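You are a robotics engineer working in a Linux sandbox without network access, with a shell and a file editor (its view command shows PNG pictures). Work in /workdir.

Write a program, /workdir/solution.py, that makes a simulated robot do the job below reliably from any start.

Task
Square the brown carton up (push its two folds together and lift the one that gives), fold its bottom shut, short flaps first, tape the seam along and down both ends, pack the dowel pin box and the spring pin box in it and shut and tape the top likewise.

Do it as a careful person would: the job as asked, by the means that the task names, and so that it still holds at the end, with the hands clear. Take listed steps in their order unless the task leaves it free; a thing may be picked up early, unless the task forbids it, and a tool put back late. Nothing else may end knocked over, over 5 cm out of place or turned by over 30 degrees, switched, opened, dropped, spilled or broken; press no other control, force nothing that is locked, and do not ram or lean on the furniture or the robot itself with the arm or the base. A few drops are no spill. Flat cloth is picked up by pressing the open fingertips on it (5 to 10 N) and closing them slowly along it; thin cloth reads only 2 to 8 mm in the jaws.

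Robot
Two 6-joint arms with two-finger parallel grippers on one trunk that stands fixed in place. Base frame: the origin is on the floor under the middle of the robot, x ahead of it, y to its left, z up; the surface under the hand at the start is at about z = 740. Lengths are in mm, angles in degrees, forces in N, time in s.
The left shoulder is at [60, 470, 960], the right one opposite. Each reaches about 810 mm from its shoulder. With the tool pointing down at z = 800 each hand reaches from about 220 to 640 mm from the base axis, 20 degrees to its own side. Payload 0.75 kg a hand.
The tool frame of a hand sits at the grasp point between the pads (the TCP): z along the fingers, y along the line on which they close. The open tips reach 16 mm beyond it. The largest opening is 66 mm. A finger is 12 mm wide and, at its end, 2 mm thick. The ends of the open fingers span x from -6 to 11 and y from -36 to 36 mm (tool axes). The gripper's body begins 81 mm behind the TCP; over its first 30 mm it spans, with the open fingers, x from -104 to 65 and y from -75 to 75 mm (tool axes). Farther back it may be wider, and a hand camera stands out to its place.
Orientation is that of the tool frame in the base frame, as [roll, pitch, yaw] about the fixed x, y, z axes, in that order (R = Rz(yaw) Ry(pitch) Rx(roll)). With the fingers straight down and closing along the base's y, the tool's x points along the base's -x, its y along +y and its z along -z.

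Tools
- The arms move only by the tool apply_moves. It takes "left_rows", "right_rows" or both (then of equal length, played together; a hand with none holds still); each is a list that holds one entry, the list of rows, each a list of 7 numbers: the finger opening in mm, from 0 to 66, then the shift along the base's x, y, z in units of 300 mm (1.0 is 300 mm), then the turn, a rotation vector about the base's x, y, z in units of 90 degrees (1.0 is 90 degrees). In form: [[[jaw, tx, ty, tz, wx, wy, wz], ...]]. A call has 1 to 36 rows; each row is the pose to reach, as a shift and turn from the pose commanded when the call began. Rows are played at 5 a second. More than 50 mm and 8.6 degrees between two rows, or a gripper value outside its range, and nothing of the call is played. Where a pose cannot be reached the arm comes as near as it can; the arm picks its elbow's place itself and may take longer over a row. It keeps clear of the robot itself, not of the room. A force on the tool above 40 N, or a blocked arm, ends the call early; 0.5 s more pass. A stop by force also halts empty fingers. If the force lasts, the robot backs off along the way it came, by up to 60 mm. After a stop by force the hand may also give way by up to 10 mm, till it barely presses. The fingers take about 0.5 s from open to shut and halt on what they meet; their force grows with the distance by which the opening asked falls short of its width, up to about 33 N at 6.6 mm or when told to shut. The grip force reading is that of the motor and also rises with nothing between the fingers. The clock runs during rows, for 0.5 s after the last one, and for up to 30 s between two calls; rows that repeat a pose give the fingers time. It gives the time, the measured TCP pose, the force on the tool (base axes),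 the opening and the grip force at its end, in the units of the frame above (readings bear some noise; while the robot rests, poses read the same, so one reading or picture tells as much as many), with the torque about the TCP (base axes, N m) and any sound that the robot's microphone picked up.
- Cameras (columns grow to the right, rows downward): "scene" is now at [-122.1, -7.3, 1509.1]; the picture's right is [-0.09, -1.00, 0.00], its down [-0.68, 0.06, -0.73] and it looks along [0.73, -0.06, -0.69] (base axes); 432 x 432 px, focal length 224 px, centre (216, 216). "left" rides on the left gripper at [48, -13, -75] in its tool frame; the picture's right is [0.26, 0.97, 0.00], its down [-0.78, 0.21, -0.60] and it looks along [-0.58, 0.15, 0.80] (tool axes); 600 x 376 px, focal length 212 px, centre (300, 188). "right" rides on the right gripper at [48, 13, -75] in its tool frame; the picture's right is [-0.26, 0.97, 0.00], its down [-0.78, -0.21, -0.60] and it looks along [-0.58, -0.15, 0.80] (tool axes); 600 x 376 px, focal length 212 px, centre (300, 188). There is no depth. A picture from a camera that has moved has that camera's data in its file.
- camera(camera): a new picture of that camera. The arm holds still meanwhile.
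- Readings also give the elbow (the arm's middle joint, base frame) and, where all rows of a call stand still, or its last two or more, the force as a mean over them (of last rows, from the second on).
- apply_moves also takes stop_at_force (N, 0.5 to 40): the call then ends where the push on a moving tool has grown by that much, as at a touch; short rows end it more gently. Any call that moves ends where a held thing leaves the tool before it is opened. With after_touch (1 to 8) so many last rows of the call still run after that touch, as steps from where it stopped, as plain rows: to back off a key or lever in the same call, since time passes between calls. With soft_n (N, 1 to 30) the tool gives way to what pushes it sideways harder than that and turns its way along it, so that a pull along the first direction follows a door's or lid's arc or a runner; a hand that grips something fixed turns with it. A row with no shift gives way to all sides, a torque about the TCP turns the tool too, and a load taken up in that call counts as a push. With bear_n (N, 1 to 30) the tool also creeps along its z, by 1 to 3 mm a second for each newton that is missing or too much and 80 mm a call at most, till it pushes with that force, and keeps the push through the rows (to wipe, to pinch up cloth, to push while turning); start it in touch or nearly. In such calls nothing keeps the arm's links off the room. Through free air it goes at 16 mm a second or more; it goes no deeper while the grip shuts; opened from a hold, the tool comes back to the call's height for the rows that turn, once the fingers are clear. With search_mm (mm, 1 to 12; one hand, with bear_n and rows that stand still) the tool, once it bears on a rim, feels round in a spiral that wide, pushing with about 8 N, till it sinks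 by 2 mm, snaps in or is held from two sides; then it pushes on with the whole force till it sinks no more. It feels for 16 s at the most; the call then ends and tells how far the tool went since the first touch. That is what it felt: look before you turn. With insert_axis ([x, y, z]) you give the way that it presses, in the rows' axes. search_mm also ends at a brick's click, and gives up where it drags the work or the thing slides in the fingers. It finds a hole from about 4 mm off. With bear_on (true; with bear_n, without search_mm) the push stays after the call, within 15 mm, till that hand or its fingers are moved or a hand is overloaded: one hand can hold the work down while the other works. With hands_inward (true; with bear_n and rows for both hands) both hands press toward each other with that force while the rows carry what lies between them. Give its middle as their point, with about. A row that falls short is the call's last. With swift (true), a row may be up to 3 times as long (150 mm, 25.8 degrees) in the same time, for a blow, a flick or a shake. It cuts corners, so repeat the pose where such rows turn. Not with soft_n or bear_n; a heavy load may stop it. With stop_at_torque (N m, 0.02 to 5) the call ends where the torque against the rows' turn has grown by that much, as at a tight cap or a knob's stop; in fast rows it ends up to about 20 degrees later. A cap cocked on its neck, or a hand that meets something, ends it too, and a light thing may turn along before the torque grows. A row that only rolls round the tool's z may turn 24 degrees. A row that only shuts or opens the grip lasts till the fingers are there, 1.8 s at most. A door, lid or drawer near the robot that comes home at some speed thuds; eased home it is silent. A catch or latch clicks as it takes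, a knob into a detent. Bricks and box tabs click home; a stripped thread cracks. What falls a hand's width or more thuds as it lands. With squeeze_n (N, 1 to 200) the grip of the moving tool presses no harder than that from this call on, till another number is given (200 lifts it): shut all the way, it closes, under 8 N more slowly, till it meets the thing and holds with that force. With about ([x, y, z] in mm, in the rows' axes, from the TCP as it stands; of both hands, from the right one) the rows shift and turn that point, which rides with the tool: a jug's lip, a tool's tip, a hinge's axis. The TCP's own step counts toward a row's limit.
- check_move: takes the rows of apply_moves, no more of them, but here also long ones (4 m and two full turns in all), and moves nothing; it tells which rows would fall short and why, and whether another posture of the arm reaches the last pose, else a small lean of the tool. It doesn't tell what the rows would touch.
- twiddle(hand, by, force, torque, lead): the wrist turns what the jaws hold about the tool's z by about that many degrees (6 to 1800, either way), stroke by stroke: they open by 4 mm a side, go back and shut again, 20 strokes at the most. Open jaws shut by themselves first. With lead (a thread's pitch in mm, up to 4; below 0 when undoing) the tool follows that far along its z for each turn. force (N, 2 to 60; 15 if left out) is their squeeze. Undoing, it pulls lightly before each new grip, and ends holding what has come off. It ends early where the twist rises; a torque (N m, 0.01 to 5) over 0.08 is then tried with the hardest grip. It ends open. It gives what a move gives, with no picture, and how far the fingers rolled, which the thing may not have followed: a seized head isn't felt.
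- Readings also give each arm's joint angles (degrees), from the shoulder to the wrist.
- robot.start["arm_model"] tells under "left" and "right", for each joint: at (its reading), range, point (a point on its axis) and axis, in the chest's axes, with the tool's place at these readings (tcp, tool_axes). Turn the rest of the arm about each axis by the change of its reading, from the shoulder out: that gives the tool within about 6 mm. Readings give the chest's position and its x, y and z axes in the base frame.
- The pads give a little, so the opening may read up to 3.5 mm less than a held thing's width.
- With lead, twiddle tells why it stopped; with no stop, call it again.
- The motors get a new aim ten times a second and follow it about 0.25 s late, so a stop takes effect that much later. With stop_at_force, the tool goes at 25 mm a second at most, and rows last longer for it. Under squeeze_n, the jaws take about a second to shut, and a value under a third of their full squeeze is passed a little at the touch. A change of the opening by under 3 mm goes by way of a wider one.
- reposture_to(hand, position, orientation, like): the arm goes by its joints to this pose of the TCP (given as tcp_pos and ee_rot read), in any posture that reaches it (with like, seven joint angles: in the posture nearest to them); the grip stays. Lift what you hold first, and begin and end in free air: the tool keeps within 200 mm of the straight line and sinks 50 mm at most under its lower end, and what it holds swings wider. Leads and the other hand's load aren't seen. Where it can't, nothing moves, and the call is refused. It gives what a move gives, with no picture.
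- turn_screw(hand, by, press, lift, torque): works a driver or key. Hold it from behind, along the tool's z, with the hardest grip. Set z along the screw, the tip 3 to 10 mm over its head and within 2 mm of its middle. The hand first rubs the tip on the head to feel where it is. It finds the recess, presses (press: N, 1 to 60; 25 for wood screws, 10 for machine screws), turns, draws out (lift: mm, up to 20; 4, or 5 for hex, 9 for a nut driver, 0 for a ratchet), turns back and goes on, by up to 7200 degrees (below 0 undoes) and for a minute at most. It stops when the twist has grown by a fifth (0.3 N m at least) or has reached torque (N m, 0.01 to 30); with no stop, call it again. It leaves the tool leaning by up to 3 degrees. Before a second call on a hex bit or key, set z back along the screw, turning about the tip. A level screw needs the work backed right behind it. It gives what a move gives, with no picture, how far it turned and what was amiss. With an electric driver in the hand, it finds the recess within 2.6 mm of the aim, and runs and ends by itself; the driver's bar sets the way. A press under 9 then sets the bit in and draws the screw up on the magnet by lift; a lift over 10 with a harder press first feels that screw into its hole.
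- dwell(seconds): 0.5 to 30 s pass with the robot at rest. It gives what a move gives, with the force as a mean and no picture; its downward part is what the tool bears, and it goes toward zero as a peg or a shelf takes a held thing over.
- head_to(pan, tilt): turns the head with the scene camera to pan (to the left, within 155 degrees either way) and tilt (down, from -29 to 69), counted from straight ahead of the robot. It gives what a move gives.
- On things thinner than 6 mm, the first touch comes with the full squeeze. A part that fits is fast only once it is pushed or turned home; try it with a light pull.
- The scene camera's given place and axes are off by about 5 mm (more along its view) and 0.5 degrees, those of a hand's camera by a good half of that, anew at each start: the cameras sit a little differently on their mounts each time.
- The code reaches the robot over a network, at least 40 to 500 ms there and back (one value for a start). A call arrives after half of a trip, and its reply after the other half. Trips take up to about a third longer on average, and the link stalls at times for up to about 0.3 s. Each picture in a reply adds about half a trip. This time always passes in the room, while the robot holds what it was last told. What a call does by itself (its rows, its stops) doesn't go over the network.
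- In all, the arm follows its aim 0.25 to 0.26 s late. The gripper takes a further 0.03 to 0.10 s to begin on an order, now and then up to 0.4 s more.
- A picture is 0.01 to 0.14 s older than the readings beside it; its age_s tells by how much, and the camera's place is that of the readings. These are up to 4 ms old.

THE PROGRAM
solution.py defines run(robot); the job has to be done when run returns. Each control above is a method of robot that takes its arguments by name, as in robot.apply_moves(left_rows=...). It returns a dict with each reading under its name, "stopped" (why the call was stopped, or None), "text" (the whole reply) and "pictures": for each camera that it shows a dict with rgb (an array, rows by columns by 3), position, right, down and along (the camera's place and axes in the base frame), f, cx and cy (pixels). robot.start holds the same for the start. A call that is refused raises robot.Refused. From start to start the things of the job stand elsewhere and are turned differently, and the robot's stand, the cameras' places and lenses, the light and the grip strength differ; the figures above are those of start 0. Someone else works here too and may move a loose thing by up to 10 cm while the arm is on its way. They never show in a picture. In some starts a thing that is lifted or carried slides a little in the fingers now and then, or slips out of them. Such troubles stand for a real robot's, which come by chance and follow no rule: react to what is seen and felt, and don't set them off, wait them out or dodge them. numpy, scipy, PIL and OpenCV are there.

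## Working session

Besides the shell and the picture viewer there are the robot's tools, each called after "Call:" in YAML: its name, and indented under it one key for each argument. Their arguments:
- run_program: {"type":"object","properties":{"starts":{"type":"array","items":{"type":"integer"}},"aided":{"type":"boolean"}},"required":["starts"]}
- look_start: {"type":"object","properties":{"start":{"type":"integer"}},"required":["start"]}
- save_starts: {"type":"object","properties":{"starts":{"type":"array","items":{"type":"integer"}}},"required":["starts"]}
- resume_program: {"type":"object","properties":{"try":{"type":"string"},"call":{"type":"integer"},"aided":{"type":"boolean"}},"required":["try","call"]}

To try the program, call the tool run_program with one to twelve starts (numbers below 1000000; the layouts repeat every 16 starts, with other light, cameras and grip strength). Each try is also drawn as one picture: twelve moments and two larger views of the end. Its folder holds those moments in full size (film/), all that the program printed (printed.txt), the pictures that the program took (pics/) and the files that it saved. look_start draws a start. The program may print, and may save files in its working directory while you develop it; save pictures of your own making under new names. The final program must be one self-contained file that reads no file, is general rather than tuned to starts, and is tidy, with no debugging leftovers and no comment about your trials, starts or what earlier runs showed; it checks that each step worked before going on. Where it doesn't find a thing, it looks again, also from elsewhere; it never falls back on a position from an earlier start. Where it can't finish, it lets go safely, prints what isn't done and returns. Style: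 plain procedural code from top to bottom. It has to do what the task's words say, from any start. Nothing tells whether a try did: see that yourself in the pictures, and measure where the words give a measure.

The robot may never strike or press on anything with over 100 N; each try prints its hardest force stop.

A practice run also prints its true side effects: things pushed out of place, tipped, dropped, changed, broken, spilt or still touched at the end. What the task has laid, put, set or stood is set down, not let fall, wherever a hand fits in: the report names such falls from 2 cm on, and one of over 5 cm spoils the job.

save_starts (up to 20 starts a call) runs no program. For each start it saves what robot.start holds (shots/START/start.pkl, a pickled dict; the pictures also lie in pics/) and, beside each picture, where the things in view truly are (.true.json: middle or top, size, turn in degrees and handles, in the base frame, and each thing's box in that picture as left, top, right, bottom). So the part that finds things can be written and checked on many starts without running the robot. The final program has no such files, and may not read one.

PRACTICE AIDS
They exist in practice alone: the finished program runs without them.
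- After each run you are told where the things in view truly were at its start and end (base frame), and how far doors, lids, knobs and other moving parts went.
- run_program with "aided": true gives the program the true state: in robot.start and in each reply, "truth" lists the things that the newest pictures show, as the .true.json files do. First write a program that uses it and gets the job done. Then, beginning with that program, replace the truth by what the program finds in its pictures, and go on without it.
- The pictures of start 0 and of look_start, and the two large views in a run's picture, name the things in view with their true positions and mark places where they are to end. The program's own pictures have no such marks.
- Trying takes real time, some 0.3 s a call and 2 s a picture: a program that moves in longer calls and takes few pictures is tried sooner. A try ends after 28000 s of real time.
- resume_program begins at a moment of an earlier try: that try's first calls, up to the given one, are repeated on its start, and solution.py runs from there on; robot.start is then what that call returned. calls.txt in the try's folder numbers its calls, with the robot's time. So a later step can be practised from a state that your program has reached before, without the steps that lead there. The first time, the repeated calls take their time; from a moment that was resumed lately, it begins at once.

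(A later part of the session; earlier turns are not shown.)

View /workdir/view/e1.png

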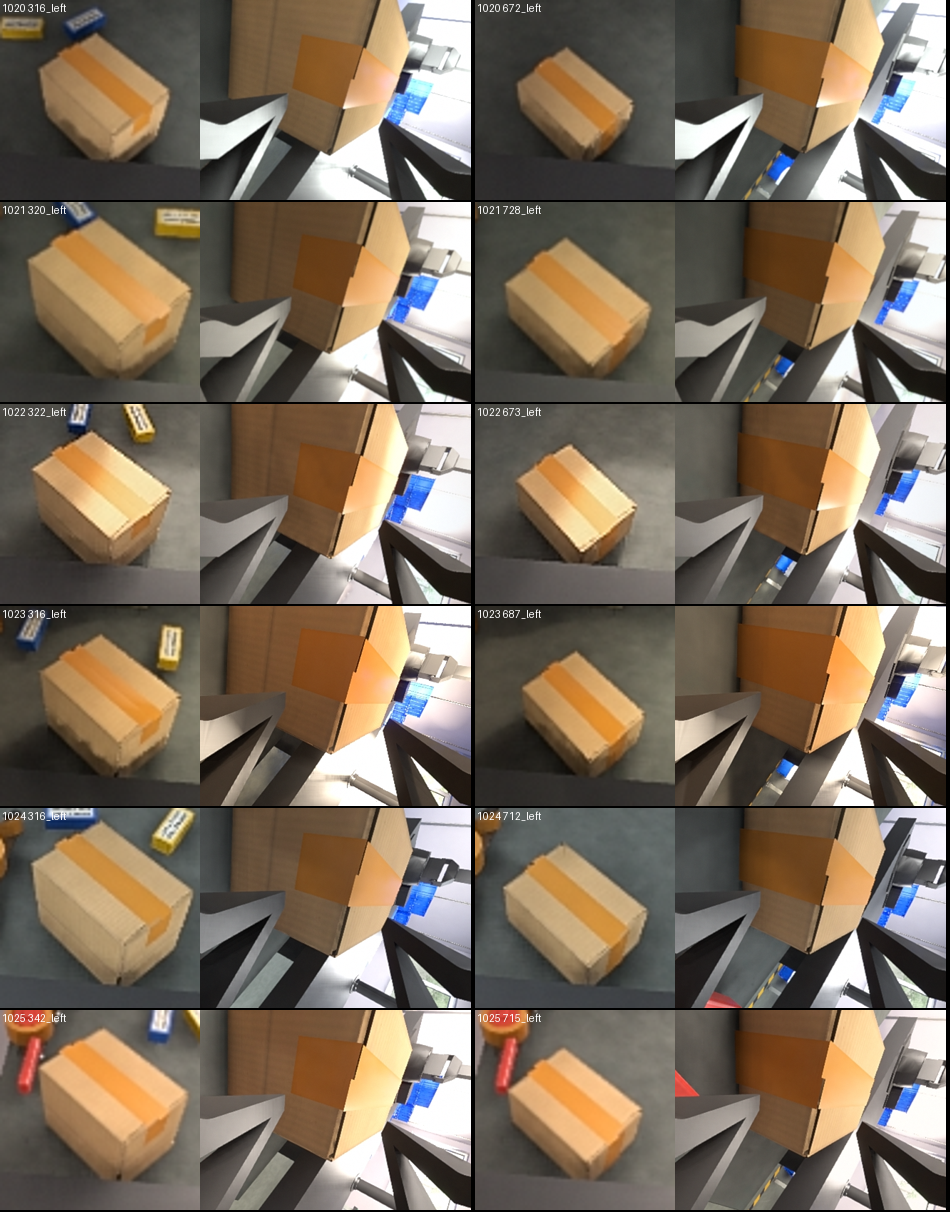

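View /workdir/view/e2.png

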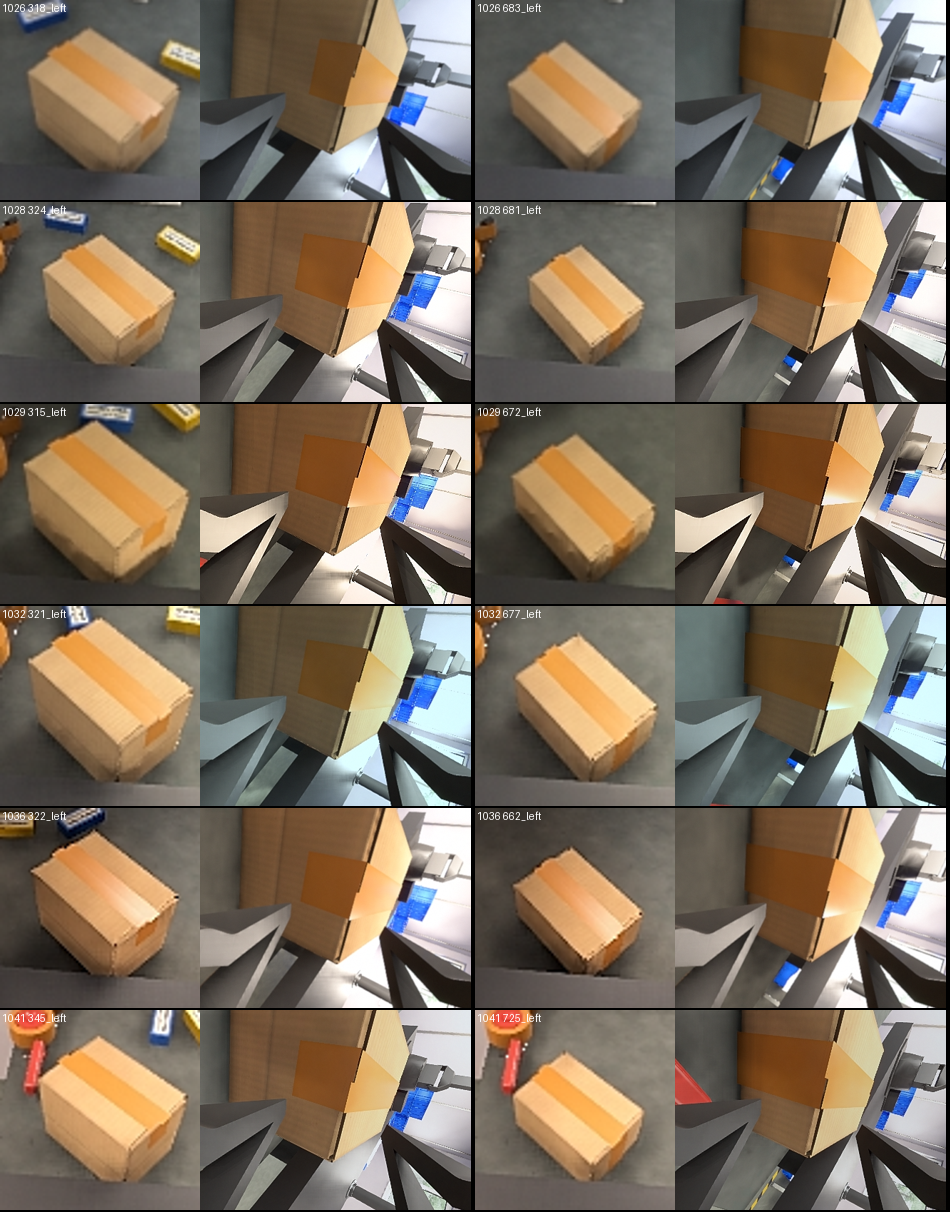

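View /workdir/view/a.png

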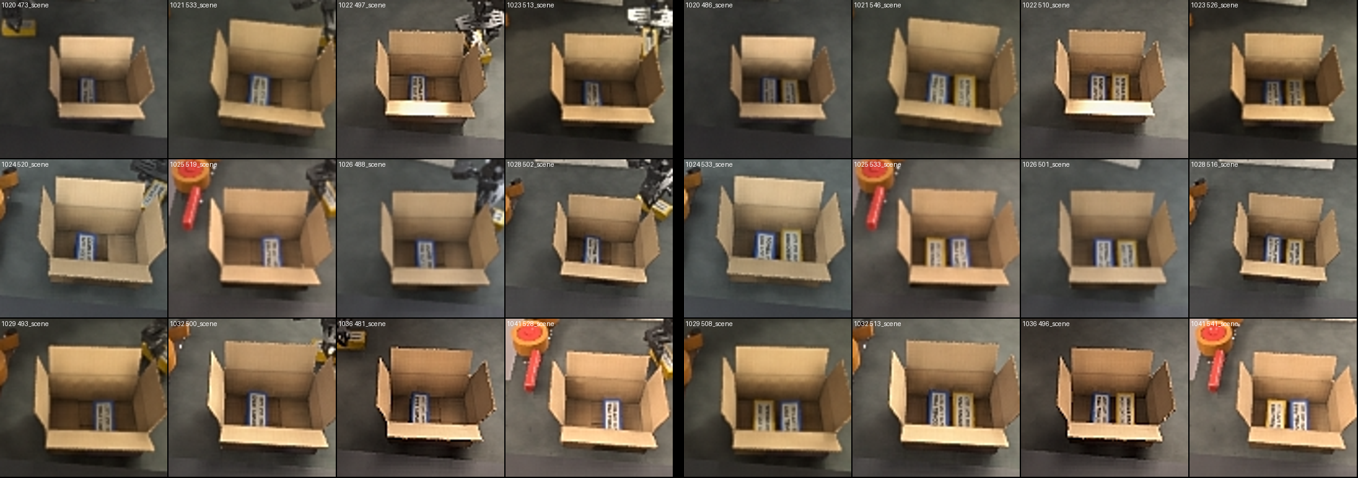

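Call:
run_program:
  starts: [48003,96006,160007,240009,320010,480011,517733,604218,733091,812345,905550,999999]

```text
start 48003: the program ran to its end; ended at 1238 s after 723 calls; force stops 0; side effects: none; picture: runs/113_start48003/film.png
truly, at the start (base frame, mm): brown carton middle [399.0, 243.0, 742.0], turned -61.0 degrees; dowel pin box middle [632.0, 224.0, 757.0], turned 175.0 degrees; brown carton inside top [360.0, 221.0, 813.0], turned -61.0 degrees; spring pin box middle [548.0, -24.0, 757.0], turned 112.0 degrees; red tape gun middle [410.0, 440.0, 769.0], turned 2.0 degrees; feed unit base middle [562.0, -590.0, 803.0], turned -90.0 degrees; short sleeve middle [562.0, -732.0, 763.0], turned 90.0 degrees; feed roller middle [502.0, -788.0, 759.0], turned 90.0 degrees; brown carton left top flap middle [456.0, 310.0, 748.0], turned to 0.0 degrees (shut 90.0, open 0.0); feed roller middle [502.0, -392.0, 759.0], turned 90.0 degrees; brown carton left wall middle [384.0, 269.0, 748.0], turned to 2.0 degrees (shut 90.0, open 0.0); feed roller middle [562.0, -788.0, 759.0], turned 90.0 degrees; brown carton front top flap middle [474.0, 285.0, 742.0], turned to 0.0 degrees (shut 90.0, open 0.0); toothed pulley middle [622.0, -732.0, 755.0], turned 90.0 degrees; feed roller middle [562.0, -392.0, 759.0], turned 90.0 degrees; brown carton left bottom flap middle [312.0, 229.0, 748.0], turned to 0.0 degrees (shut 90.0, open 0.0)
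truly, at the end (base frame, mm): brown carton middle [378.0, -33.0, 792.0], turned -133.0 degrees; brown carton left top flap middle [369.0, 62.0, 839.0], turned to 90.4 degrees (shut 90.0, open 0.0); brown carton right top flap middle [278.0, -35.0, 839.0], turned to 90.2 degrees (shut 90.0, open 0.0); brown carton back top flap middle [296.0, 36.0, 843.0], turned to 90.0 degrees (shut 90.0, open 0.0); brown carton front top flap middle [352.0, -9.0, 843.0], turned to 90.4 degrees (shut 90.0, open 0.0); brown carton left wall middle [393.0, 89.0, 792.0], turned to 88.2 degrees (shut 90.0, open 0.0); brown carton right wall middle [255.0, -62.0, 792.0], turned to 88.2 degrees (shut 90.0, open 0.0); brown carton back wall middle [269.0, 60.0, 792.0], turned to 91.8 degrees (shut 90.0, open 0.0)
truly, parts that move: brown carton left top flap turns from 90 (shut) to 0 (open) degrees: 0 at the start, -36.6 to 157 on the way, 90.4 at the end; brown carton left wall turns from 90 (shut) to 0 (open) degrees: 2 at the start, 2 to 135 on the way, 88.2 at the end; brown carton front top flap turns from 90 (shut) to 0 (open) degrees: 0 at the start, -34 to 90.4 on the way, 90.4 at the end; brown carton left bottom flap turns from 90 (shut) to 0 (open) degrees: 0 at the start, 0 to 163.4 on the way, 89.7 at the end; brown carton front bottom flap turns from 90 (shut) to 0 (open) degrees: 0 at the start, 0 to 90.4 on the way, 90 at the end; brown carton back wall turns from 90 (shut) to 0 (open) degrees: 178 at the start, 45 to 178 on the way, 91.8 at the end; brown carton back bottom flap turns from 90 (shut) to 0 (open) degrees: 0 at the start, -7 to 90.5 on the way, 90 at the end; brown carton back top flap turns from 90 (shut) to 0 (open) degrees: 0 at the start, -96.9 to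 90.4 on the way, 90 at the end
Trouble while taping the bottom: stopped in row 11 (left hand): the held thing left the tool; the commanded pose is now the measured one
The carton is packed, shut and taped.

start 96006: the program ran to its end; ended at 1100 s after 619 calls; force stops 0; side effects: none; picture: runs/113_start96006/film.png
truly, at the start (base frame, mm): dowel pin box middle [590.0, 51.0, 757.0], turned -166.0 degrees; brown carton inside top [308.0, -63.0, 813.0], turned -62.0 degrees; spring pin box middle [637.0, -62.0, 757.0], turned -169.0 degrees; brown carton back bottom flap middle [337.0, -206.0, 751.0], turned to 0.0 degrees (shut 90.0, open 0.0); brown carton back wall middle [413.0, -165.0, 751.0], turned to 178.0 degrees (shut 90.0, open 0.0); brown carton back top flap middle [489.0, -124.0, 751.0], turned to 0.0 degrees (shut 90.0, open 0.0); brown carton front bottom flap middle [271.0, -83.0, 742.0], turned to 0.0 degrees (shut 90.0, open 0.0); brown carton left bottom flap middle [260.0, -54.0, 748.0], turned to 0.0 degrees (shut 90.0, open 0.0); brown carton left wall middle [333.0, -15.0, 748.0], turned to 2.0 degrees (shut 90.0, open 0.0); brown carton front top flap middle [423.0, -1.0, 742.0], turned to 0.0 degrees (shut 90.0, open 0.0); brown carton left top flap middle [405.0, 24.0, 748.0], turned to 0.0 degrees (shut 90.0, open 0.0); bronze bush middle [502.0, -536.0, 757.0], turned 90.0 degrees; feed roller middle [502.0, -592.0, 759.0], turned 90.0 degrees
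truly, at the end (base frame, mm): brown carton middle [388.0, -52.0, 792.0], turned -137.0 degrees; brown carton left top flap middle [385.0, 42.0, 838.0], turned to 91.0 degrees (shut 90.0, open 0.0); brown carton right top flap middle [287.0, -46.0, 838.0], turned to 92.0 degrees (shut 90.0, open 0.0); brown carton front top flap middle [363.0, -26.0, 843.0], turned to 90.4 degrees (shut 90.0, open 0.0); brown carton back top flap middle [309.0, 22.0, 843.0], turned to 90.0 degrees (shut 90.0, open 0.0); brown carton left wall middle [410.0, 68.0, 792.0], turned to 87.3 degrees (shut 90.0, open 0.0); brown carton right wall middle [262.0, -72.0, 792.0], turned to 87.3 degrees (shut 90.0, open 0.0); brown carton back wall middle [285.0, 48.0, 792.0], turned to 92.7 degrees (shut 90.0, open 0.0); red tape gun middle [412.0, 242.0, 769.0], turned 0.0 degrees
truly, parts that move: brown carton back bottom flap turns from 90 (shut) to 0 (open) degrees: 0 at the start, -6.6 to 90.5 on the way, 90 at the end; brown carton back wall turns from 90 (shut) to 0 (open) degrees: 178 at the start, 45 to 178 on the way, 92.7 at the end; brown carton back top flap turns from 90 (shut) to 0 (open) degrees: 0 at the start, -100.3 to 90.4 on the way, 90 at the end; brown carton front bottom flap turns from 90 (shut) to 0 (open) degrees: 0 at the start, 0 to 90.4 on the way, 90 at the end; brown carton left bottom flap turns from 90 (shut) to 0 (open) degrees: 0 at the start, 0 to 164.7 on the way, 89.7 at the end; brown carton left wall turns from 90 (shut) to 0 (open) degrees: 2 at the start, 2 to 135 on the way, 87.3 at the end; brown carton front top flap turns from 90 (shut) to 0 (open) degrees: 0 at the start, -36.8 to 90.4 on the way, 90.4 at the end; brown carton left top flap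 turns from 90 (shut) to 0 (open) degrees: 0 at the start, -37.3 to 157.5 on the way, 91 at the end
The carton is packed, shut and taped.

start 160007: the program ran to its end; ended at 1275 s after 641 calls; force stops 0; side effects: none; picture: runs/113_start160007/film.png
truly, at the start (base frame, mm): dowel pin box middle [618.0, 151.0, 757.0], turned 77.0 degrees; brown carton inside top [273.0, 100.0, 813.0], turned -91.0 degrees; spring pin box middle [618.0, -65.0, 757.0], turned -155.0 degrees; red tape gun middle [415.0, 339.0, 769.0], turned 2.0 degrees; brown carton left top flap middle [401.0, 128.0, 748.0], turned to 0.0 degrees (shut 90.0, open 0.0); brown carton left wall middle [318.0, 130.0, 748.0], turned to 2.0 degrees (shut 90.0, open 0.0); bronze bush middle [502.0, -548.0, 757.0], turned 90.0 degrees; brown carton front top flap middle [404.0, 98.0, 742.0], turned to 0.0 degrees (shut 90.0, open 0.0); brown carton left bottom flap middle [236.0, 131.0, 748.0], turned to 0.0 degrees (shut 90.0, open 0.0); feed unit base middle [562.0, -690.0, 803.0], turned -90.0 degrees; bronze bush middle [502.0, -832.0, 757.0], turned 90.0 degrees; feed roller middle [502.0, -492.0, 759.0], turned 90.0 degrees; short sleeve middle [562.0, -548.0, 763.0], turned 90.0 degrees; short sleeve middle [562.0, -832.0, 763.0], turned 90.0 degrees; feed roller middle [562.0, -492.0, 759.0], turned 90.0 degrees; bronze bush middle [502.0, -436.0, 757.0], turned 90.0 degrees
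truly, at the end (base frame, mm): brown carton middle [377.0, -46.0, 792.0], turned -136.0 degrees; brown carton left top flap middle [374.0, 48.0, 837.0], turned to 92.9 degrees (shut 90.0, open 0.0); brown carton back top flap middle [298.0, 27.0, 843.0], turned to 90.0 degrees (shut 90.0, open 0.0); brown carton front top flap middle [352.0, -20.0, 843.0], turned to 90.4 degrees (shut 90.0, open 0.0); brown carton right top flap middle [276.0, -41.0, 838.0], turned to 91.3 degrees (shut 90.0, open 0.0); brown carton left wall middle [399.0, 74.0, 792.0], turned to 87.2 degrees (shut 90.0, open 0.0); brown carton back wall middle [273.0, 53.0, 792.0], turned to 92.8 degrees (shut 90.0, open 0.0); brown carton right wall middle [251.0, -67.0, 792.0], turned to 87.2 degrees (shut 90.0, open 0.0); red tape gun middle [411.0, 349.0, 769.0], turned 1.0 degrees
truly, parts that move: brown carton left top flap turns from 90 (shut) to 0 (open) degrees: 0 at the start, -38.6 to 159.2 on the way, 92.9 at the end; brown carton left wall turns from 90 (shut) to 0 (open) degrees: 2 at the start, 2 to 135 on the way, 87.2 at the end; brown carton front top flap turns from 90 (shut) to 0 (open) degrees: 0 at the start, -35 to 90.4 on the way, 90.4 at the end; brown carton left bottom flap turns from 90 (shut) to 0 (open) degrees: 0 at the start, 0 to 162.5 on the way, 89.7 at the end; brown carton back top flap turns from 90 (shut) to 0 (open) degrees: 0 at the start, -99.9 to 90.4 on the way, 90 at the end; brown carton back wall turns from 90 (shut) to 0 (open) degrees: 178 at the start, 45 to 178 on the way, 92.8 at the end; brown carton back bottom flap turns from 90 (shut) to 0 (open) degrees: 0 at the start, -8.2 to 90.5 on the way, 90 at the end; brown carton front bottom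 flap turns from 90 (shut) to 0 (open) degrees: 0.2 at the start, 0.2 to 90.5 on the way, 90 at the end
The carton is packed, shut and taped.

start 240009: the program ran to its end; ended at 1126 s after 644 calls; force stops 0; side effects: none; picture: runs/113_start240009/film.png
truly, at the start (base frame, mm): dowel pin box middle [655.0, 101.0, 757.0], turned -58.0 degrees; brown carton inside top [383.0, 110.0, 813.0], turned -103.0 degrees; spring pin box middle [597.0, -150.0, 757.0], turned -152.0 degrees; brown carton left bottom flap middle [353.0, 147.0, 748.0], turned to 0.0 degrees (shut 90.0, open 0.0); bronze bush middle [552.0, -832.0, 757.0], turned 90.0 degrees; brown carton front bottom flap middle [342.0, 119.0, 742.0], turned to 0.0 degrees (shut 90.0, open 0.0); feed unit base middle [612.0, -690.0, 803.0], turned -90.0 degrees; brown carton left wall middle [433.0, 129.0, 748.0], turned to 2.0 degrees (shut 90.0, open 0.0); short sleeve middle [612.0, -548.0, 763.0], turned 90.0 degrees; short sleeve middle [612.0, -832.0, 763.0], turned 90.0 degrees; brown carton back bottom flap middle [312.0, -18.0, 751.0], turned to 0.0 degrees (shut 90.0, open 0.0); brown carton left top flap middle [514.0, 111.0, 748.0], turned to 0.0 degrees (shut 90.0, open 0.0); red tape gun middle [465.0, 339.0, 769.0], turned 2.0 degrees; bronze bush middle [552.0, -944.0, 757.0], turned 90.0 degrees; brown carton back wall middle [396.0, -37.0, 751.0], turned to 178.0 degrees (shut 90.0, open 0.0); feed roller middle [612.0, -888.0, 759.0], turned 90.0 degrees
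truly, at the end (base frame, mm): brown carton middle [388.0, -53.0, 792.0], turned -137.0 degrees; brown carton left top flap middle [386.0, 42.0, 838.0], turned to 91.7 degrees (shut 90.0, open 0.0); brown carton back top flap middle [309.0, 22.0, 843.0], turned to 90.0 degrees (shut 90.0, open 0.0); brown carton right top flap middle [287.0, -46.0, 838.0], turned to 91.3 degrees (shut 90.0, open 0.0); brown carton front top flap middle [363.0, -26.0, 843.0], turned to 90.4 degrees (shut 90.0, open 0.0); brown carton left wall middle [411.0, 67.0, 792.0], turned to 87.2 degrees (shut 90.0, open 0.0); brown carton right wall middle [262.0, -72.0, 792.0], turned to 87.2 degrees (shut 90.0, open 0.0); brown carton back wall middle [285.0, 48.0, 792.0], turned to 92.8 degrees (shut 90.0, open 0.0); red tape gun middle [457.0, 344.0, 769.0], turned 0.0 degrees
truly, parts that move: brown carton left bottom flap turns from 90 (shut) to 0 (open) degrees: 0 at the start, 0 to 164.3 on the way, 89.7 at the end; brown carton front bottom flap turns from 90 (shut) to 0 (open) degrees: 0 at the start, 0 to 90.6 on the way, 90 at the end; brown carton left wall turns from 90 (shut) to 0 (open) degrees: 2 at the start, 2 to 135 on the way, 87.2 at the end; brown carton back bottom flap turns from 90 (shut) to 0 (open) degrees: 0 at the start, -5.7 to 90.5 on the way, 90 at the end; brown carton left top flap turns from 90 (shut) to 0 (open) degrees: 0 at the start, -38.4 to 172 on the way, 91.7 at the end; brown carton back wall turns from 90 (shut) to 0 (open) degrees: 178 at the start, 45 to 178 on the way, 92.8 at the end; brown carton front top flap turns from 90 (shut) to 0 (open) degrees: 0 at the start, -35.5 to 90.4 on the way, 90.4 at the end; brown carton back top flap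 turns from 90 (shut) to 0 (open) degrees: 0 at the start, -102.9 to 90.4 on the way, 90 at the end
The carton is packed, shut and taped.

start 320010: the program ran to its end; ended at 1303 s after 659 calls; force stops 0; side effects: none; picture: runs/113_start320010/film.png
truly, at the start (base frame, mm): brown carton middle [385.0, 67.0, 742.0], turned -79.0 degrees; dowel pin box middle [638.0, 197.0, 757.0], turned 149.0 degrees; brown carton inside top [341.0, 59.0, 813.0], turned -79.0 degrees; spring pin box middle [631.0, 62.0, 757.0], turned -71.0 degrees; red tape gun middle [430.0, 336.0, 769.0], turned 0.0 degrees; brown carton left wall middle [379.0, 97.0, 748.0], turned to 2.0 degrees (shut 90.0, open 0.0); brown carton left top flap middle [460.0, 112.0, 748.0], turned to 0.0 degrees (shut 90.0, open 0.0); brown carton left bottom flap middle [298.0, 81.0, 748.0], turned to 0.0 degrees (shut 90.0, open 0.0); brown carton front top flap middle [470.0, 83.0, 742.0], turned to 0.0 degrees (shut 90.0, open 0.0); brown carton front bottom flap middle [300.0, 51.0, 742.0], turned to 0.0 degrees (shut 90.0, open 0.0); bronze bush middle [502.0, -548.0, 757.0], turned 90.0 degrees; feed unit base middle [562.0, -690.0, 803.0], turned -90.0 degrees; feed roller middle [502.0, -492.0, 759.0], turned 90.0 degrees; bronze bush middle [502.0, -832.0, 757.0], turned 90.0 degrees; short sleeve middle [562.0, -548.0, 763.0], turned 90.0 degrees; short sleeve middle [562.0, -832.0, 763.0], turned 90.0 degrees
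truly, at the end (base frame, mm): brown carton middle [384.0, -33.0, 792.0], turned -131.0 degrees; brown carton left top flap middle [373.0, 61.0, 838.0], turned to 91.9 degrees (shut 90.0, open 0.0); brown carton back top flap middle [299.0, 34.0, 843.0], turned to 90.0 degrees (shut 90.0, open 0.0); brown carton right top flap middle [284.0, -37.0, 839.0], turned to 90.6 degrees (shut 90.0, open 0.0); brown carton front top flap middle [357.0, -9.0, 843.0], turned to 90.4 degrees (shut 90.0, open 0.0); brown carton left wall middle [395.0, 89.0, 792.0], turned to 87.6 degrees (shut 90.0, open 0.0); brown carton back wall middle [272.0, 57.0, 792.0], turned to 92.4 degrees (shut 90.0, open 0.0); brown carton right wall middle [261.0, -65.0, 792.0], turned to 87.6 degrees (shut 90.0, open 0.0); red tape gun middle [432.0, 336.0, 769.0], turned -3.0 degrees
truly, parts that move: brown carton left wall turns from 90 (shut) to 0 (open) degrees: 2 at the start, 2 to 135 on the way, 87.6 at the end; brown carton left top flap turns from 90 (shut) to 0 (open) degrees: 0 at the start, -36 to 158.7 on the way, 91.9 at the end; brown carton left bottom flap turns from 90 (shut) to 0 (open) degrees: 0 at the start, 0 to 161.1 on the way, 89.7 at the end; brown carton front top flap turns from 90 (shut) to 0 (open) degrees: 0 at the start, -35 to 90.4 on the way, 90.4 at the end; brown carton front bottom flap turns from 90 (shut) to 0 (open) degrees: 0 at the start, 0 to 90.5 on the way, 90 at the end; brown carton right bottom flap turns from 90 (shut) to 0 (open) degrees: -0 at the start, -0 to 162.7 on the way, 89.7 at the end; brown carton right wall turns from 90 (shut) to 0 (open) degrees: 2 at the start, 2 to 135 on the way, 87.6 at the end; brown carton back bottom flap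 turns from 90 (shut) to 0 (open) degrees: 0 at the start, -6.3 to 90.5 on the way, 90 at the end
The carton is packed, shut and taped.

start 480011: the program ran to its end; ended at 1406 s after 773 calls; force stops 0; side effects: none; picture: runs/113_start480011/film.png
truly, at the start (base frame, mm): brown carton middle [399.0, 108.0, 742.0], turned -91.0 degrees; dowel pin box middle [597.0, 185.0, 757.0], turned 27.0 degrees; brown carton inside top [355.0, 109.0, 813.0], turned -91.0 degrees; spring pin box middle [570.0, -1.0, 757.0], turned -54.0 degrees; red tape gun middle [422.0, 395.0, 769.0], turned 4.0 degrees; brown carton left wall middle [400.0, 138.0, 748.0], turned to 2.0 degrees (shut 90.0, open 0.0); bronze bush middle [502.0, -732.0, 757.0], turned 90.0 degrees; brown carton left bottom flap middle [318.0, 139.0, 748.0], turned to 0.0 degrees (shut 90.0, open 0.0); brown carton left top flap middle [482.0, 137.0, 748.0], turned to 0.0 degrees (shut 90.0, open 0.0); feed roller middle [502.0, -788.0, 759.0], turned 90.0 degrees; brown carton front bottom flap middle [313.0, 109.0, 742.0], turned to 0.0 degrees (shut 90.0, open 0.0); short sleeve middle [562.0, -732.0, 763.0], turned 90.0 degrees; feed unit base middle [562.0, -590.0, 803.0], turned -90.0 degrees; brown carton front top flap middle [486.0, 107.0, 742.0], turned to 0.0 degrees (shut 90.0, open 0.0); feed roller middle [562.0, -788.0, 759.0], turned 90.0 degrees; toothed pulley middle [622.0, -732.0, 755.0], turned 90.0 degrees
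truly, at the end (base frame, mm): brown carton middle [385.0, -52.0, 792.0], turned -135.0 degrees; brown carton left top flap middle [381.0, 43.0, 839.0], turned to 90.6 degrees (shut 90.0, open 0.0); brown carton right top flap middle [285.0, -49.0, 839.0], turned to 90.2 degrees (shut 90.0, open 0.0); brown carton front top flap middle [360.0, -27.0, 843.0], turned to 90.4 degrees (shut 90.0, open 0.0); brown carton back top flap middle [306.0, 21.0, 843.0], turned to 89.9 degrees (shut 90.0, open 0.0); brown carton left wall middle [405.0, 69.0, 792.0], turned to 88.0 degrees (shut 90.0, open 0.0); brown carton right wall middle [261.0, -75.0, 792.0], turned to 88.0 degrees (shut 90.0, open 0.0); brown carton back wall middle [281.0, 46.0, 792.0], turned to 92.0 degrees (shut 90.0, open 0.0); red tape gun middle [427.0, 397.0, 769.0], turned 5.0 degrees
truly, parts that move: brown carton left wall turns from 90 (shut) to 0 (open) degrees: 2 at the start, 2 to 135 on the way, 88 at the end; brown carton left bottom flap turns from 90 (shut) to 0 (open) degrees: 0 at the start, 0 to 159.6 on the way, 89.7 at the end; brown carton left top flap turns from 90 (shut) to 0 (open) degrees: 0 at the start, -36.8 to 157.7 on the way, 90.6 at the end; brown carton front bottom flap turns from 90 (shut) to 0 (open) degrees: 0 at the start, -1.5 to 90.5 on the way, 90 at the end; brown carton front top flap turns from 90 (shut) to 0 (open) degrees: 0 at the start, -34.5 to 90.4 on the way, 90.4 at the end; brown carton back wall turns from 90 (shut) to 0 (open) degrees: 178 at the start, 45 to 178 on the way, 92 at the end; brown carton back bottom flap turns from 90 (shut) to 0 (open) degrees: 0 at the start, -3.7 to 90.5 on the way, 90 at the end; brown carton back top flap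 turns from 90 (shut) to 0 (open) degrees: 0 at the start, -97 to 90.4 on the way, 89.9 at the end
Trouble while taping the bottom: the tape is not all there
The carton is packed, shut and taped.

start 517733: the program ran to its end; ended at 1217 s after 642 calls; force stops 0; side effects: none; picture: runs/113_start517733/film.png
truly, at the start (base frame, mm): dowel pin box middle [586.0, 10.0, 757.0], turned -95.0 degrees; brown carton inside top [332.0, 60.0, 813.0], turned -90.0 degrees; spring pin box middle [627.0, -136.0, 757.0], turned 40.0 degrees; brown carton left wall middle [376.0, 90.0, 748.0], turned to 2.0 degrees (shut 90.0, open 0.0); brown carton left bottom flap middle [294.0, 90.0, 748.0], turned to 0.0 degrees (shut 90.0, open 0.0); brown carton front bottom flap middle [290.0, 60.0, 742.0], turned to 0.0 degrees (shut 90.0, open 0.0); red tape gun middle [415.0, 239.0, 769.0], turned 2.0 degrees; brown carton left top flap middle [459.0, 90.0, 748.0], turned to 0.0 degrees (shut 90.0, open 0.0); brown carton front top flap middle [463.0, 60.0, 742.0], turned to 0.0 degrees (shut 90.0, open 0.0); bronze bush middle [502.0, -648.0, 757.0], turned 90.0 degrees; feed roller middle [502.0, -592.0, 759.0], turned 90.0 degrees; brown carton back wall middle [376.0, -80.0, 751.0], turned to 178.0 degrees (shut 90.0, open 0.0); brown carton back bottom flap middle [290.0, -80.0, 751.0], turned to 0.0 degrees (shut 90.0, open 0.0); short sleeve middle [562.0, -648.0, 763.0], turned 90.0 degrees; brown carton back top flap middle [463.0, -80.0, 751.0], turned to 0.0 degrees (shut 90.0, open 0.0); feed unit base middle [562.0, -790.0, 803.0], turned -90.0 degrees
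truly, at the end (base frame, mm): brown carton middle [385.0, -50.0, 792.0], turned -136.0 degrees; brown carton left top flap middle [382.0, 44.0, 837.0], turned to 93.7 degrees (shut 90.0, open 0.0); brown carton back top flap middle [306.0, 23.0, 843.0], turned to 90.1 degrees (shut 90.0, open 0.0); brown carton right top flap middle [284.0, -45.0, 836.0], turned to 94.6 degrees (shut 90.0, open 0.0); brown carton front top flap middle [360.0, -25.0, 843.0], turned to 90.4 degrees (shut 90.0, open 0.0); brown carton left wall middle [406.0, 70.0, 792.0], turned to 87.3 degrees (shut 90.0, open 0.0); brown carton back wall middle [281.0, 49.0, 792.0], turned to 92.7 degrees (shut 90.0, open 0.0); brown carton right wall middle [259.0, -71.0, 792.0], turned to 87.3 degrees (shut 90.0, open 0.0); red tape gun middle [411.0, 243.0, 769.0], turned 1.0 degrees
truly, parts that move: brown carton left wall turns from 90 (shut) to 0 (open) degrees: 2 at the start, 2 to 135 on the way, 87.3 at the end; brown carton left bottom flap turns from 90 (shut) to 0 (open) degrees: 0 at the start, 0 to 167.3 on the way, 89.7 at the end; brown carton front bottom flap turns from 90 (shut) to 0 (open) degrees: 0 at the start, 0 to 90.5 on the way, 90 at the end; brown carton left top flap turns from 90 (shut) to 0 (open) degrees: 0 at the start, -37.1 to 160.3 on the way, 93.7 at the end; brown carton front top flap turns from 90 (shut) to 0 (open) degrees: 0 at the start, -34.7 to 90.5 on the way, 90.4 at the end; brown carton back wall turns from 90 (shut) to 0 (open) degrees: 178 at the start, 45 to 178 on the way, 92.7 at the end; brown carton back bottom flap turns from 90 (shut) to 0 (open) degrees: 0 at the start, -7 to 90.5 on the way, 90 at the end; brown carton back top flap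 turns from 90 (shut) to 0 (open) degrees: 0 at the start, -108.2 to 90.5 on the way, 90.1 at the end
The carton is packed, shut and taped.

start 604218: the program ran to its end; ended at 1264 s after 670 calls; force stops 0; side effects: none; picture: runs/113_start604218/film.png
truly, at the start (base frame, mm): brown carton middle [385.0, 67.0, 742.0], turned -79.0 degrees; dowel pin box middle [638.0, 197.0, 757.0], turned 149.0 degrees; brown carton inside top [341.0, 59.0, 813.0], turned -79.0 degrees; spring pin box middle [631.0, 62.0, 757.0], turned -71.0 degrees; brown carton back bottom flap middle [327.0, -87.0, 751.0], turned to 0.0 degrees (shut 90.0, open 0.0); brown carton back wall middle [411.0, -70.0, 751.0], turned to 178.0 degrees (shut 90.0, open 0.0); red tape gun middle [430.0, 336.0, 769.0], turned 0.0 degrees; brown carton back top flap middle [496.0, -54.0, 751.0], turned to 0.0 degrees (shut 90.0, open 0.0); brown carton front bottom flap middle [300.0, 51.0, 742.0], turned to 0.0 degrees (shut 90.0, open 0.0); brown carton left bottom flap middle [298.0, 81.0, 748.0], turned to 0.0 degrees (shut 90.0, open 0.0); brown carton left wall middle [379.0, 97.0, 748.0], turned to 2.0 degrees (shut 90.0, open 0.0); brown carton front top flap middle [470.0, 84.0, 742.0], turned to 0.0 degrees (shut 90.0, open 0.0); brown carton left top flap middle [460.0, 112.0, 748.0], turned to 0.0 degrees (shut 90.0, open 0.0); bronze bush middle [502.0, -436.0, 757.0], turned 90.0 degrees
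truly, at the end (base frame, mm): brown carton middle [383.0, -33.0, 792.0], turned -130.0 degrees; brown carton left top flap middle [370.0, 61.0, 837.0], turned to 94.0 degrees (shut 90.0, open 0.0); brown carton back top flap middle [297.0, 32.0, 843.0], turned to 90.0 degrees (shut 90.0, open 0.0); brown carton right top flap middle [282.0, -38.0, 837.0], turned to 92.7 degrees (shut 90.0, open 0.0); brown carton front top flap middle [356.0, -10.0, 843.0], turned to 90.4 degrees (shut 90.0, open 0.0); brown carton left wall middle [392.0, 89.0, 792.0], turned to 87.3 degrees (shut 90.0, open 0.0); brown carton right wall middle [260.0, -66.0, 792.0], turned to 87.3 degrees (shut 90.0, open 0.0); brown carton back wall middle [270.0, 55.0, 792.0], turned to 92.7 degrees (shut 90.0, open 0.0); red tape gun middle [427.0, 345.0, 769.0], turned -3.0 degrees
truly, parts that move: brown carton back bottom flap turns from 90 (shut) to 0 (open) degrees: 0 at the start, -7.1 to 90.5 on the way, 90 at the end; brown carton back wall turns from 90 (shut) to 0 (open) degrees: 178 at the start, 45 to 178 on the way, 92.7 at the end; brown carton back top flap turns from 90 (shut) to 0 (open) degrees: 0 at the start, -97 to 90.5 on the way, 90 at the end; brown carton front bottom flap turns from 90 (shut) to 0 (open) degrees: 0 at the start, 0 to 90.5 on the way, 90 at the end; brown carton left bottom flap turns from 90 (shut) to 0 (open) degrees: 0 at the start, 0 to 161.1 on the way, 89.7 at the end; brown carton left wall turns from 90 (shut) to 0 (open) degrees: 2 at the start, 2 to 135 on the way, 87.3 at the end; brown carton front top flap turns from 90 (shut) to 0 (open) degrees: 0 at the start, -36.1 to 90.5 on the way, 90.4 at the end; brown carton left top flap turns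 from 90 (shut) to 0 (open) degrees: 0 at the start, -38.1 to 161.5 on the way, 94 at the end
The carton is packed, shut and taped.

start 733091: the program ran to its end; ended at 1261 s after 718 calls; force stops 0; side effects: none; picture: runs/113_start733091/film.png
truly, at the start (base frame, mm): brown carton middle [399.0, 243.0, 742.0], turned -61.0 degrees; dowel pin box middle [632.0, 224.0, 757.0], turned 175.0 degrees; brown carton inside top [360.0, 221.0, 813.0], turned -61.0 degrees; spring pin box middle [548.0, -24.0, 757.0], turned 112.0 degrees; feed unit base middle [562.0, -590.0, 803.0], turned -90.0 degrees; short sleeve middle [562.0, -732.0, 763.0], turned 90.0 degrees; red tape gun middle [410.0, 440.0, 769.0], turned 2.0 degrees; short sleeve middle [562.0, -448.0, 763.0], turned 90.0 degrees; feed roller middle [502.0, -392.0, 759.0], turned 90.0 degrees; brown carton left wall middle [384.0, 269.0, 748.0], turned to 2.0 degrees (shut 90.0, open 0.0); brown carton left top flap middle [456.0, 310.0, 748.0], turned to 0.0 degrees (shut 90.0, open 0.0); brown carton front top flap middle [474.0, 285.0, 742.0], turned to 0.0 degrees (shut 90.0, open 0.0); toothed pulley middle [622.0, -732.0, 755.0], turned 90.0 degrees; bronze bush middle [502.0, -844.0, 757.0], turned 90.0 degrees; brown carton left bottom flap middle [312.0, 229.0, 748.0], turned to 0.0 degrees (shut 90.0, open 0.0); feed roller middle [562.0, -392.0, 759.0], turned 90.0 degrees
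truly, at the end (base frame, mm): brown carton middle [379.0, -31.0, 792.0], turned -131.0 degrees; brown carton left top flap middle [368.0, 62.0, 839.0], turned to 90.1 degrees (shut 90.0, open 0.0); brown carton back top flap middle [294.0, 35.0, 843.0], turned to 90.0 degrees (shut 90.0, open 0.0); brown carton right top flap middle [279.0, -36.0, 839.0], turned to 90.1 degrees (shut 90.0, open 0.0); brown carton front top flap middle [353.0, -8.0, 843.0], turned to 90.3 degrees (shut 90.0, open 0.0); brown carton left wall middle [390.0, 90.0, 792.0], turned to 87.5 degrees (shut 90.0, open 0.0); brown carton right wall middle [256.0, -63.0, 792.0], turned to 87.5 degrees (shut 90.0, open 0.0); brown carton back wall middle [267.0, 58.0, 792.0], turned to 92.5 degrees (shut 90.0, open 0.0)
truly, parts that move: brown carton left wall turns from 90 (shut) to 0 (open) degrees: 2 at the start, 2 to 135 on the way, 87.5 at the end; brown carton left top flap turns from 90 (shut) to 0 (open) degrees: 0 at the start, -36.8 to 150.2 on the way, 90.1 at the end; brown carton front top flap turns from 90 (shut) to 0 (open) degrees: 0 at the start, -39.4 to 90.4 on the way, 90.3 at the end; brown carton left bottom flap turns from 90 (shut) to 0 (open) degrees: 0 at the start, 0 to 163.2 on the way, 89.7 at the end; brown carton front bottom flap turns from 90 (shut) to 0 (open) degrees: 0 at the start, 0 to 90.4 on the way, 90 at the end; brown carton back top flap turns from 90 (shut) to 0 (open) degrees: 0 at the start, -96.9 to 90.4 on the way, 90 at the end; brown carton back wall turns from 90 (shut) to 0 (open) degrees: 178 at the start, 45 to 178 on the way, 92.5 at the end; brown carton back bottom flap turns from 90 (shut) to 0 (open) degrees: 0 at the start, -5.6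 to 90.5 on the way, 90 at the end
The carton is packed, shut and taped.

start 812345: the program ran to its end; ended at 1156 s after 670 calls; force stops 0; side effects: none; picture: runs/113_start812345/film.png
truly, at the start (base frame, mm): dowel pin box middle [655.0, 101.0, 757.0], turned -58.0 degrees; brown carton inside top [383.0, 110.0, 813.0], turned -103.0 degrees; spring pin box middle [597.0, -150.0, 757.0], turned -152.0 degrees; brown carton left bottom flap middle [353.0, 147.0, 748.0], turned to 0.0 degrees (shut 90.0, open 0.0); brown carton left wall middle [433.0, 129.0, 748.0], turned to 2.0 degrees (shut 90.0, open 0.0); brown carton front bottom flap middle [342.0, 119.0, 742.0], turned to 0.0 degrees (shut 90.0, open 0.0); brown carton left top flap middle [514.0, 111.0, 748.0], turned to 0.0 degrees (shut 90.0, open 0.0); red tape gun middle [465.0, 339.0, 769.0], turned 2.0 degrees; brown carton back bottom flap middle [312.0, -18.0, 751.0], turned to 0.0 degrees (shut 90.0, open 0.0); brown carton back wall middle [396.0, -37.0, 751.0], turned to 178.0 degrees (shut 90.0, open 0.0); brown carton back top flap middle [480.0, -56.0, 751.0], turned to 0.0 degrees (shut 90.0, open 0.0); bronze bush middle [552.0, -832.0, 757.0], turned 90.0 degrees; feed unit base middle [612.0, -690.0, 803.0], turned -90.0 degrees; feed roller middle [552.0, -492.0, 759.0], turned 90.0 degrees; feed roller middle [552.0, -888.0, 759.0], turned 90.0 degrees; short sleeve middle [612.0, -548.0, 763.0], turned 90.0 degrees
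truly, at the end (base frame, mm): brown carton middle [383.0, -36.0, 792.0], turned -132.0 degrees; brown carton left top flap middle [373.0, 59.0, 836.0], turned to 94.4 degrees (shut 90.0, open 0.0); brown carton back top flap middle [299.0, 33.0, 843.0], turned to 89.7 degrees (shut 90.0, open 0.0); brown carton right top flap middle [283.0, -38.0, 838.0], turned to 91.4 degrees (shut 90.0, open 0.0); brown carton front top flap middle [356.0, -12.0, 843.0], turned to 90.5 degrees (shut 90.0, open 0.0); brown carton left wall middle [396.0, 86.0, 792.0], turned to 87.8 degrees (shut 90.0, open 0.0); brown carton right wall middle [260.0, -65.0, 792.0], turned to 87.8 degrees (shut 90.0, open 0.0); brown carton back wall middle [273.0, 57.0, 792.0], turned to 92.2 degrees (shut 90.0, open 0.0); red tape gun middle [464.0, 335.0, 769.0], turned -1.0 degrees
truly, parts that move: brown carton left bottom flap turns from 90 (shut) to 0 (open) degrees: 0 at the start, 0 to 163.4 on the way, 89.7 at the end; brown carton left wall turns from 90 (shut) to 0 (open) degrees: 2 at the start, 2 to 135 on the way, 87.8 at the end; brown carton front bottom flap turns from 90 (shut) to 0 (open) degrees: 0 at the start, 0 to 90.5 on the way, 90 at the end; brown carton left top flap turns from 90 (shut) to 0 (open) degrees: 0 at the start, -44.7 to 160 on the way, 94.4 at the end; brown carton back bottom flap turns from 90 (shut) to 0 (open) degrees: 0 at the start, -6.5 to 90.6 on the way, 90 at the end; brown carton back wall turns from 90 (shut) to 0 (open) degrees: 178 at the start, 45 to 178 on the way, 92.2 at the end; brown carton back top flap turns from 90 (shut) to 0 (open) degrees: 0 at the start, -107.2 to 90.4 on the way, 89.7 at the end; brown carton right bottom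 flap turns from 90 (shut) to 0 (open) degrees: 0.1 at the start, 0.1 to 166.3 on the way, 89.7 at the end
The carton is packed, shut and taped.

start 905550: the program ran to its end; ended at 1171 s after 677 calls; force stops 0; side effects: none; picture: runs/113_start905550/film.png
truly, at the start (base frame, mm): brown carton middle [405.0, 155.0, 742.0], turned -99.0 degrees; dowel pin box middle [625.0, 68.0, 757.0], turned -4.0 degrees; brown carton inside top [361.0, 162.0, 813.0], turned -99.0 degrees; spring pin box middle [610.0, -81.0, 757.0], turned 18.0 degrees; red tape gun middle [428.0, 344.0, 769.0], turned 1.0 degrees; brown carton left wall middle [410.0, 185.0, 748.0], turned to 2.0 degrees (shut 90.0, open 0.0); feed unit base middle [562.0, -690.0, 803.0], turned -90.0 degrees; brown carton left top flap middle [491.0, 172.0, 748.0], turned to 0.0 degrees (shut 90.0, open 0.0); brown carton left bottom flap middle [328.0, 197.0, 748.0], turned to 0.0 degrees (shut 90.0, open 0.0); feed roller middle [502.0, -492.0, 759.0], turned 90.0 degrees; short sleeve middle [562.0, -548.0, 763.0], turned 90.0 degrees; brown carton front top flap middle [490.0, 142.0, 742.0], turned to 0.0 degrees (shut 90.0, open 0.0); brown carton front bottom flap middle [320.0, 168.0, 742.0], turned to 0.0 degrees (shut 90.0, open 0.0); short sleeve middle [562.0, -832.0, 763.0], turned 90.0 degrees; feed roller middle [562.0, -492.0, 759.0], turned 90.0 degrees; bronze bush middle [502.0, -436.0, 757.0], turned 90.0 degrees
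truly, at the end (base frame, mm): brown carton middle [371.0, -41.0, 792.0], turned -137.0 degrees; brown carton left top flap middle [369.0, 54.0, 838.0], turned to 92.5 degrees (shut 90.0, open 0.0); brown carton back top flap middle [293.0, 34.0, 843.0], turned to 90.0 degrees (shut 90.0, open 0.0); brown carton front top flap middle [347.0, -14.0, 843.0], turned to 90.4 degrees (shut 90.0, open 0.0); brown carton right top flap middle [270.0, -34.0, 839.0], turned to 90.6 degrees (shut 90.0, open 0.0); brown carton left wall middle [394.0, 79.0, 792.0], turned to 87.3 degrees (shut 90.0, open 0.0); brown carton back wall middle [269.0, 60.0, 792.0], turned to 92.7 degrees (shut 90.0, open 0.0); brown carton right wall middle [245.0, -60.0, 792.0], turned to 87.3 degrees (shut 90.0, open 0.0); red tape gun middle [429.0, 351.0, 769.0], turned 0.0 degrees
truly, parts that move: brown carton left wall turns from 90 (shut) to 0 (open) degrees: 2 at the start, 2 to 134.4 on the way, 87.3 at the end; brown carton left top flap turns from 90 (shut) to 0 (open) degrees: 0 at the start, -34.5 to 172 on the way, 92.5 at the end; brown carton left bottom flap turns from 90 (shut) to 0 (open) degrees: 0 at the start, 0 to 161.1 on the way, 89.7 at the end; brown carton front top flap turns from 90 (shut) to 0 (open) degrees: 0 at the start, -33.7 to 90.4 on the way, 90.4 at the end; brown carton front bottom flap turns from 90 (shut) to 0 (open) degrees: 0 at the start, -1.5 to 90.5 on the way, 90 at the end; brown carton back wall turns from 90 (shut) to 0 (open) degrees: 178 at the start, 45.6 to 178 on the way, 92.7 at the end; brown carton back bottom flap turns from 90 (shut) to 0 (open) degrees: 0 at the start, -6.7 to 90.4 on the way, 90 at the end; brown carton back top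 flap turns from 90 (shut) to 0 (open) degrees: 0 at the start, -97 to 90.4 on the way, 90 at the end
Trouble while squaring the carton up: the fingers did not meet the folds
The carton is packed, shut and taped.

start 999999: the program ran to its end; ended at 1194 s after 666 calls; force stops 0; side effects: none; picture: runs/113_start999999/film.png
truly, at the start (base frame, mm): dowel pin box middle [588.0, 194.0, 757.0], turned -9.0 degrees; brown carton inside top [343.0, 121.0, 813.0], turned -56.0 degrees; spring pin box middle [557.0, -144.0, 757.0], turned 173.0 degrees; brown carton left bottom flap middle [295.0, 125.0, 748.0], turned to 0.0 degrees (shut 90.0, open 0.0); brown carton left wall middle [363.0, 171.0, 748.0], turned to 2.0 degrees (shut 90.0, open 0.0); feed unit base middle [562.0, -690.0, 803.0], turned -90.0 degrees; feed roller middle [502.0, -492.0, 759.0], turned 90.0 degrees; brown carton front bottom flap middle [308.0, 98.0, 742.0], turned to 0.0 degrees (shut 90.0, open 0.0); brown carton left top flap middle [432.0, 217.0, 748.0], turned to 0.0 degrees (shut 90.0, open 0.0); brown carton front top flap middle [452.0, 194.0, 742.0], turned to 0.0 degrees (shut 90.0, open 0.0); feed roller middle [562.0, -492.0, 759.0], turned 90.0 degrees; short sleeve middle [562.0, -832.0, 763.0], turned 90.0 degrees; bronze bush middle [502.0, -436.0, 757.0], turned 90.0 degrees; feed roller middle [502.0, -888.0, 759.0], turned 90.0 degrees; toothed pulley middle [622.0, -548.0, 755.0], turned 90.0 degrees; brown carton back bottom flap middle [386.0, -18.0, 751.0], turned to 0.0 degrees (shut 90.0, open 0.0)
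truly, at the end (base frame, mm): brown carton middle [386.0, -55.0, 792.0], turned -136.0 degrees; brown carton right top flap middle [287.0, -50.0, 839.0], turned to 90.8 degrees (shut 90.0, open 0.0); brown carton left top flap middle [383.0, 41.0, 838.0], turned to 92.2 degrees (shut 90.0, open 0.0); brown carton front top flap middle [362.0, -29.0, 843.0], turned to 90.4 degrees (shut 90.0, open 0.0); brown carton back top flap middle [308.0, 19.0, 843.0], turned to 90.0 degrees (shut 90.0, open 0.0); brown carton left wall middle [408.0, 66.0, 792.0], turned to 88.0 degrees (shut 90.0, open 0.0); brown carton right wall middle [262.0, -76.0, 792.0], turned to 88.0 degrees (shut 90.0, open 0.0); brown carton back wall middle [283.0, 45.0, 792.0], turned to 92.0 degrees (shut 90.0, open 0.0); red tape gun middle [444.0, 339.0, 769.0], turned 0.0 degrees
truly, parts that move: brown carton left bottom flap turns from 90 (shut) to 0 (open) degrees: 0 at the start, 0 to 163.9 on the way, 89.7 at the end; brown carton left wall turns from 90 (shut) to 0 (open) degrees: 2 at the start, 2 to 135 on the way, 88 at the end; brown carton front bottom flap turns from 90 (shut) to 0 (open) degrees: 0 at the start, 0 to 90.5 on the way, 90 at the end; brown carton left top flap turns from 90 (shut) to 0 (open) degrees: 0 at the start, -40.3 to 172 on the way, 92.2 at the end; brown carton front top flap turns from 90 (shut) to 0 (open) degrees: 0 at the start, -36.1 to 90.4 on the way, 90.4 at the end; brown carton back bottom flap turns from 90 (shut) to 0 (open) degrees: 0 at the start, -5.4 to 90.5 on the way, 90 at the end; brown carton back top flap turns from 90 (shut) to 0 (open) degrees: 0 at the start, -97 to 90.4 on the way, 90 at the end; brown carton back wall turns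 from 90 (shut) to 0 (open) degrees: 178 at the start, 45 to 178 on the way, 92 at the end
The carton is packed, shut and taped.
```

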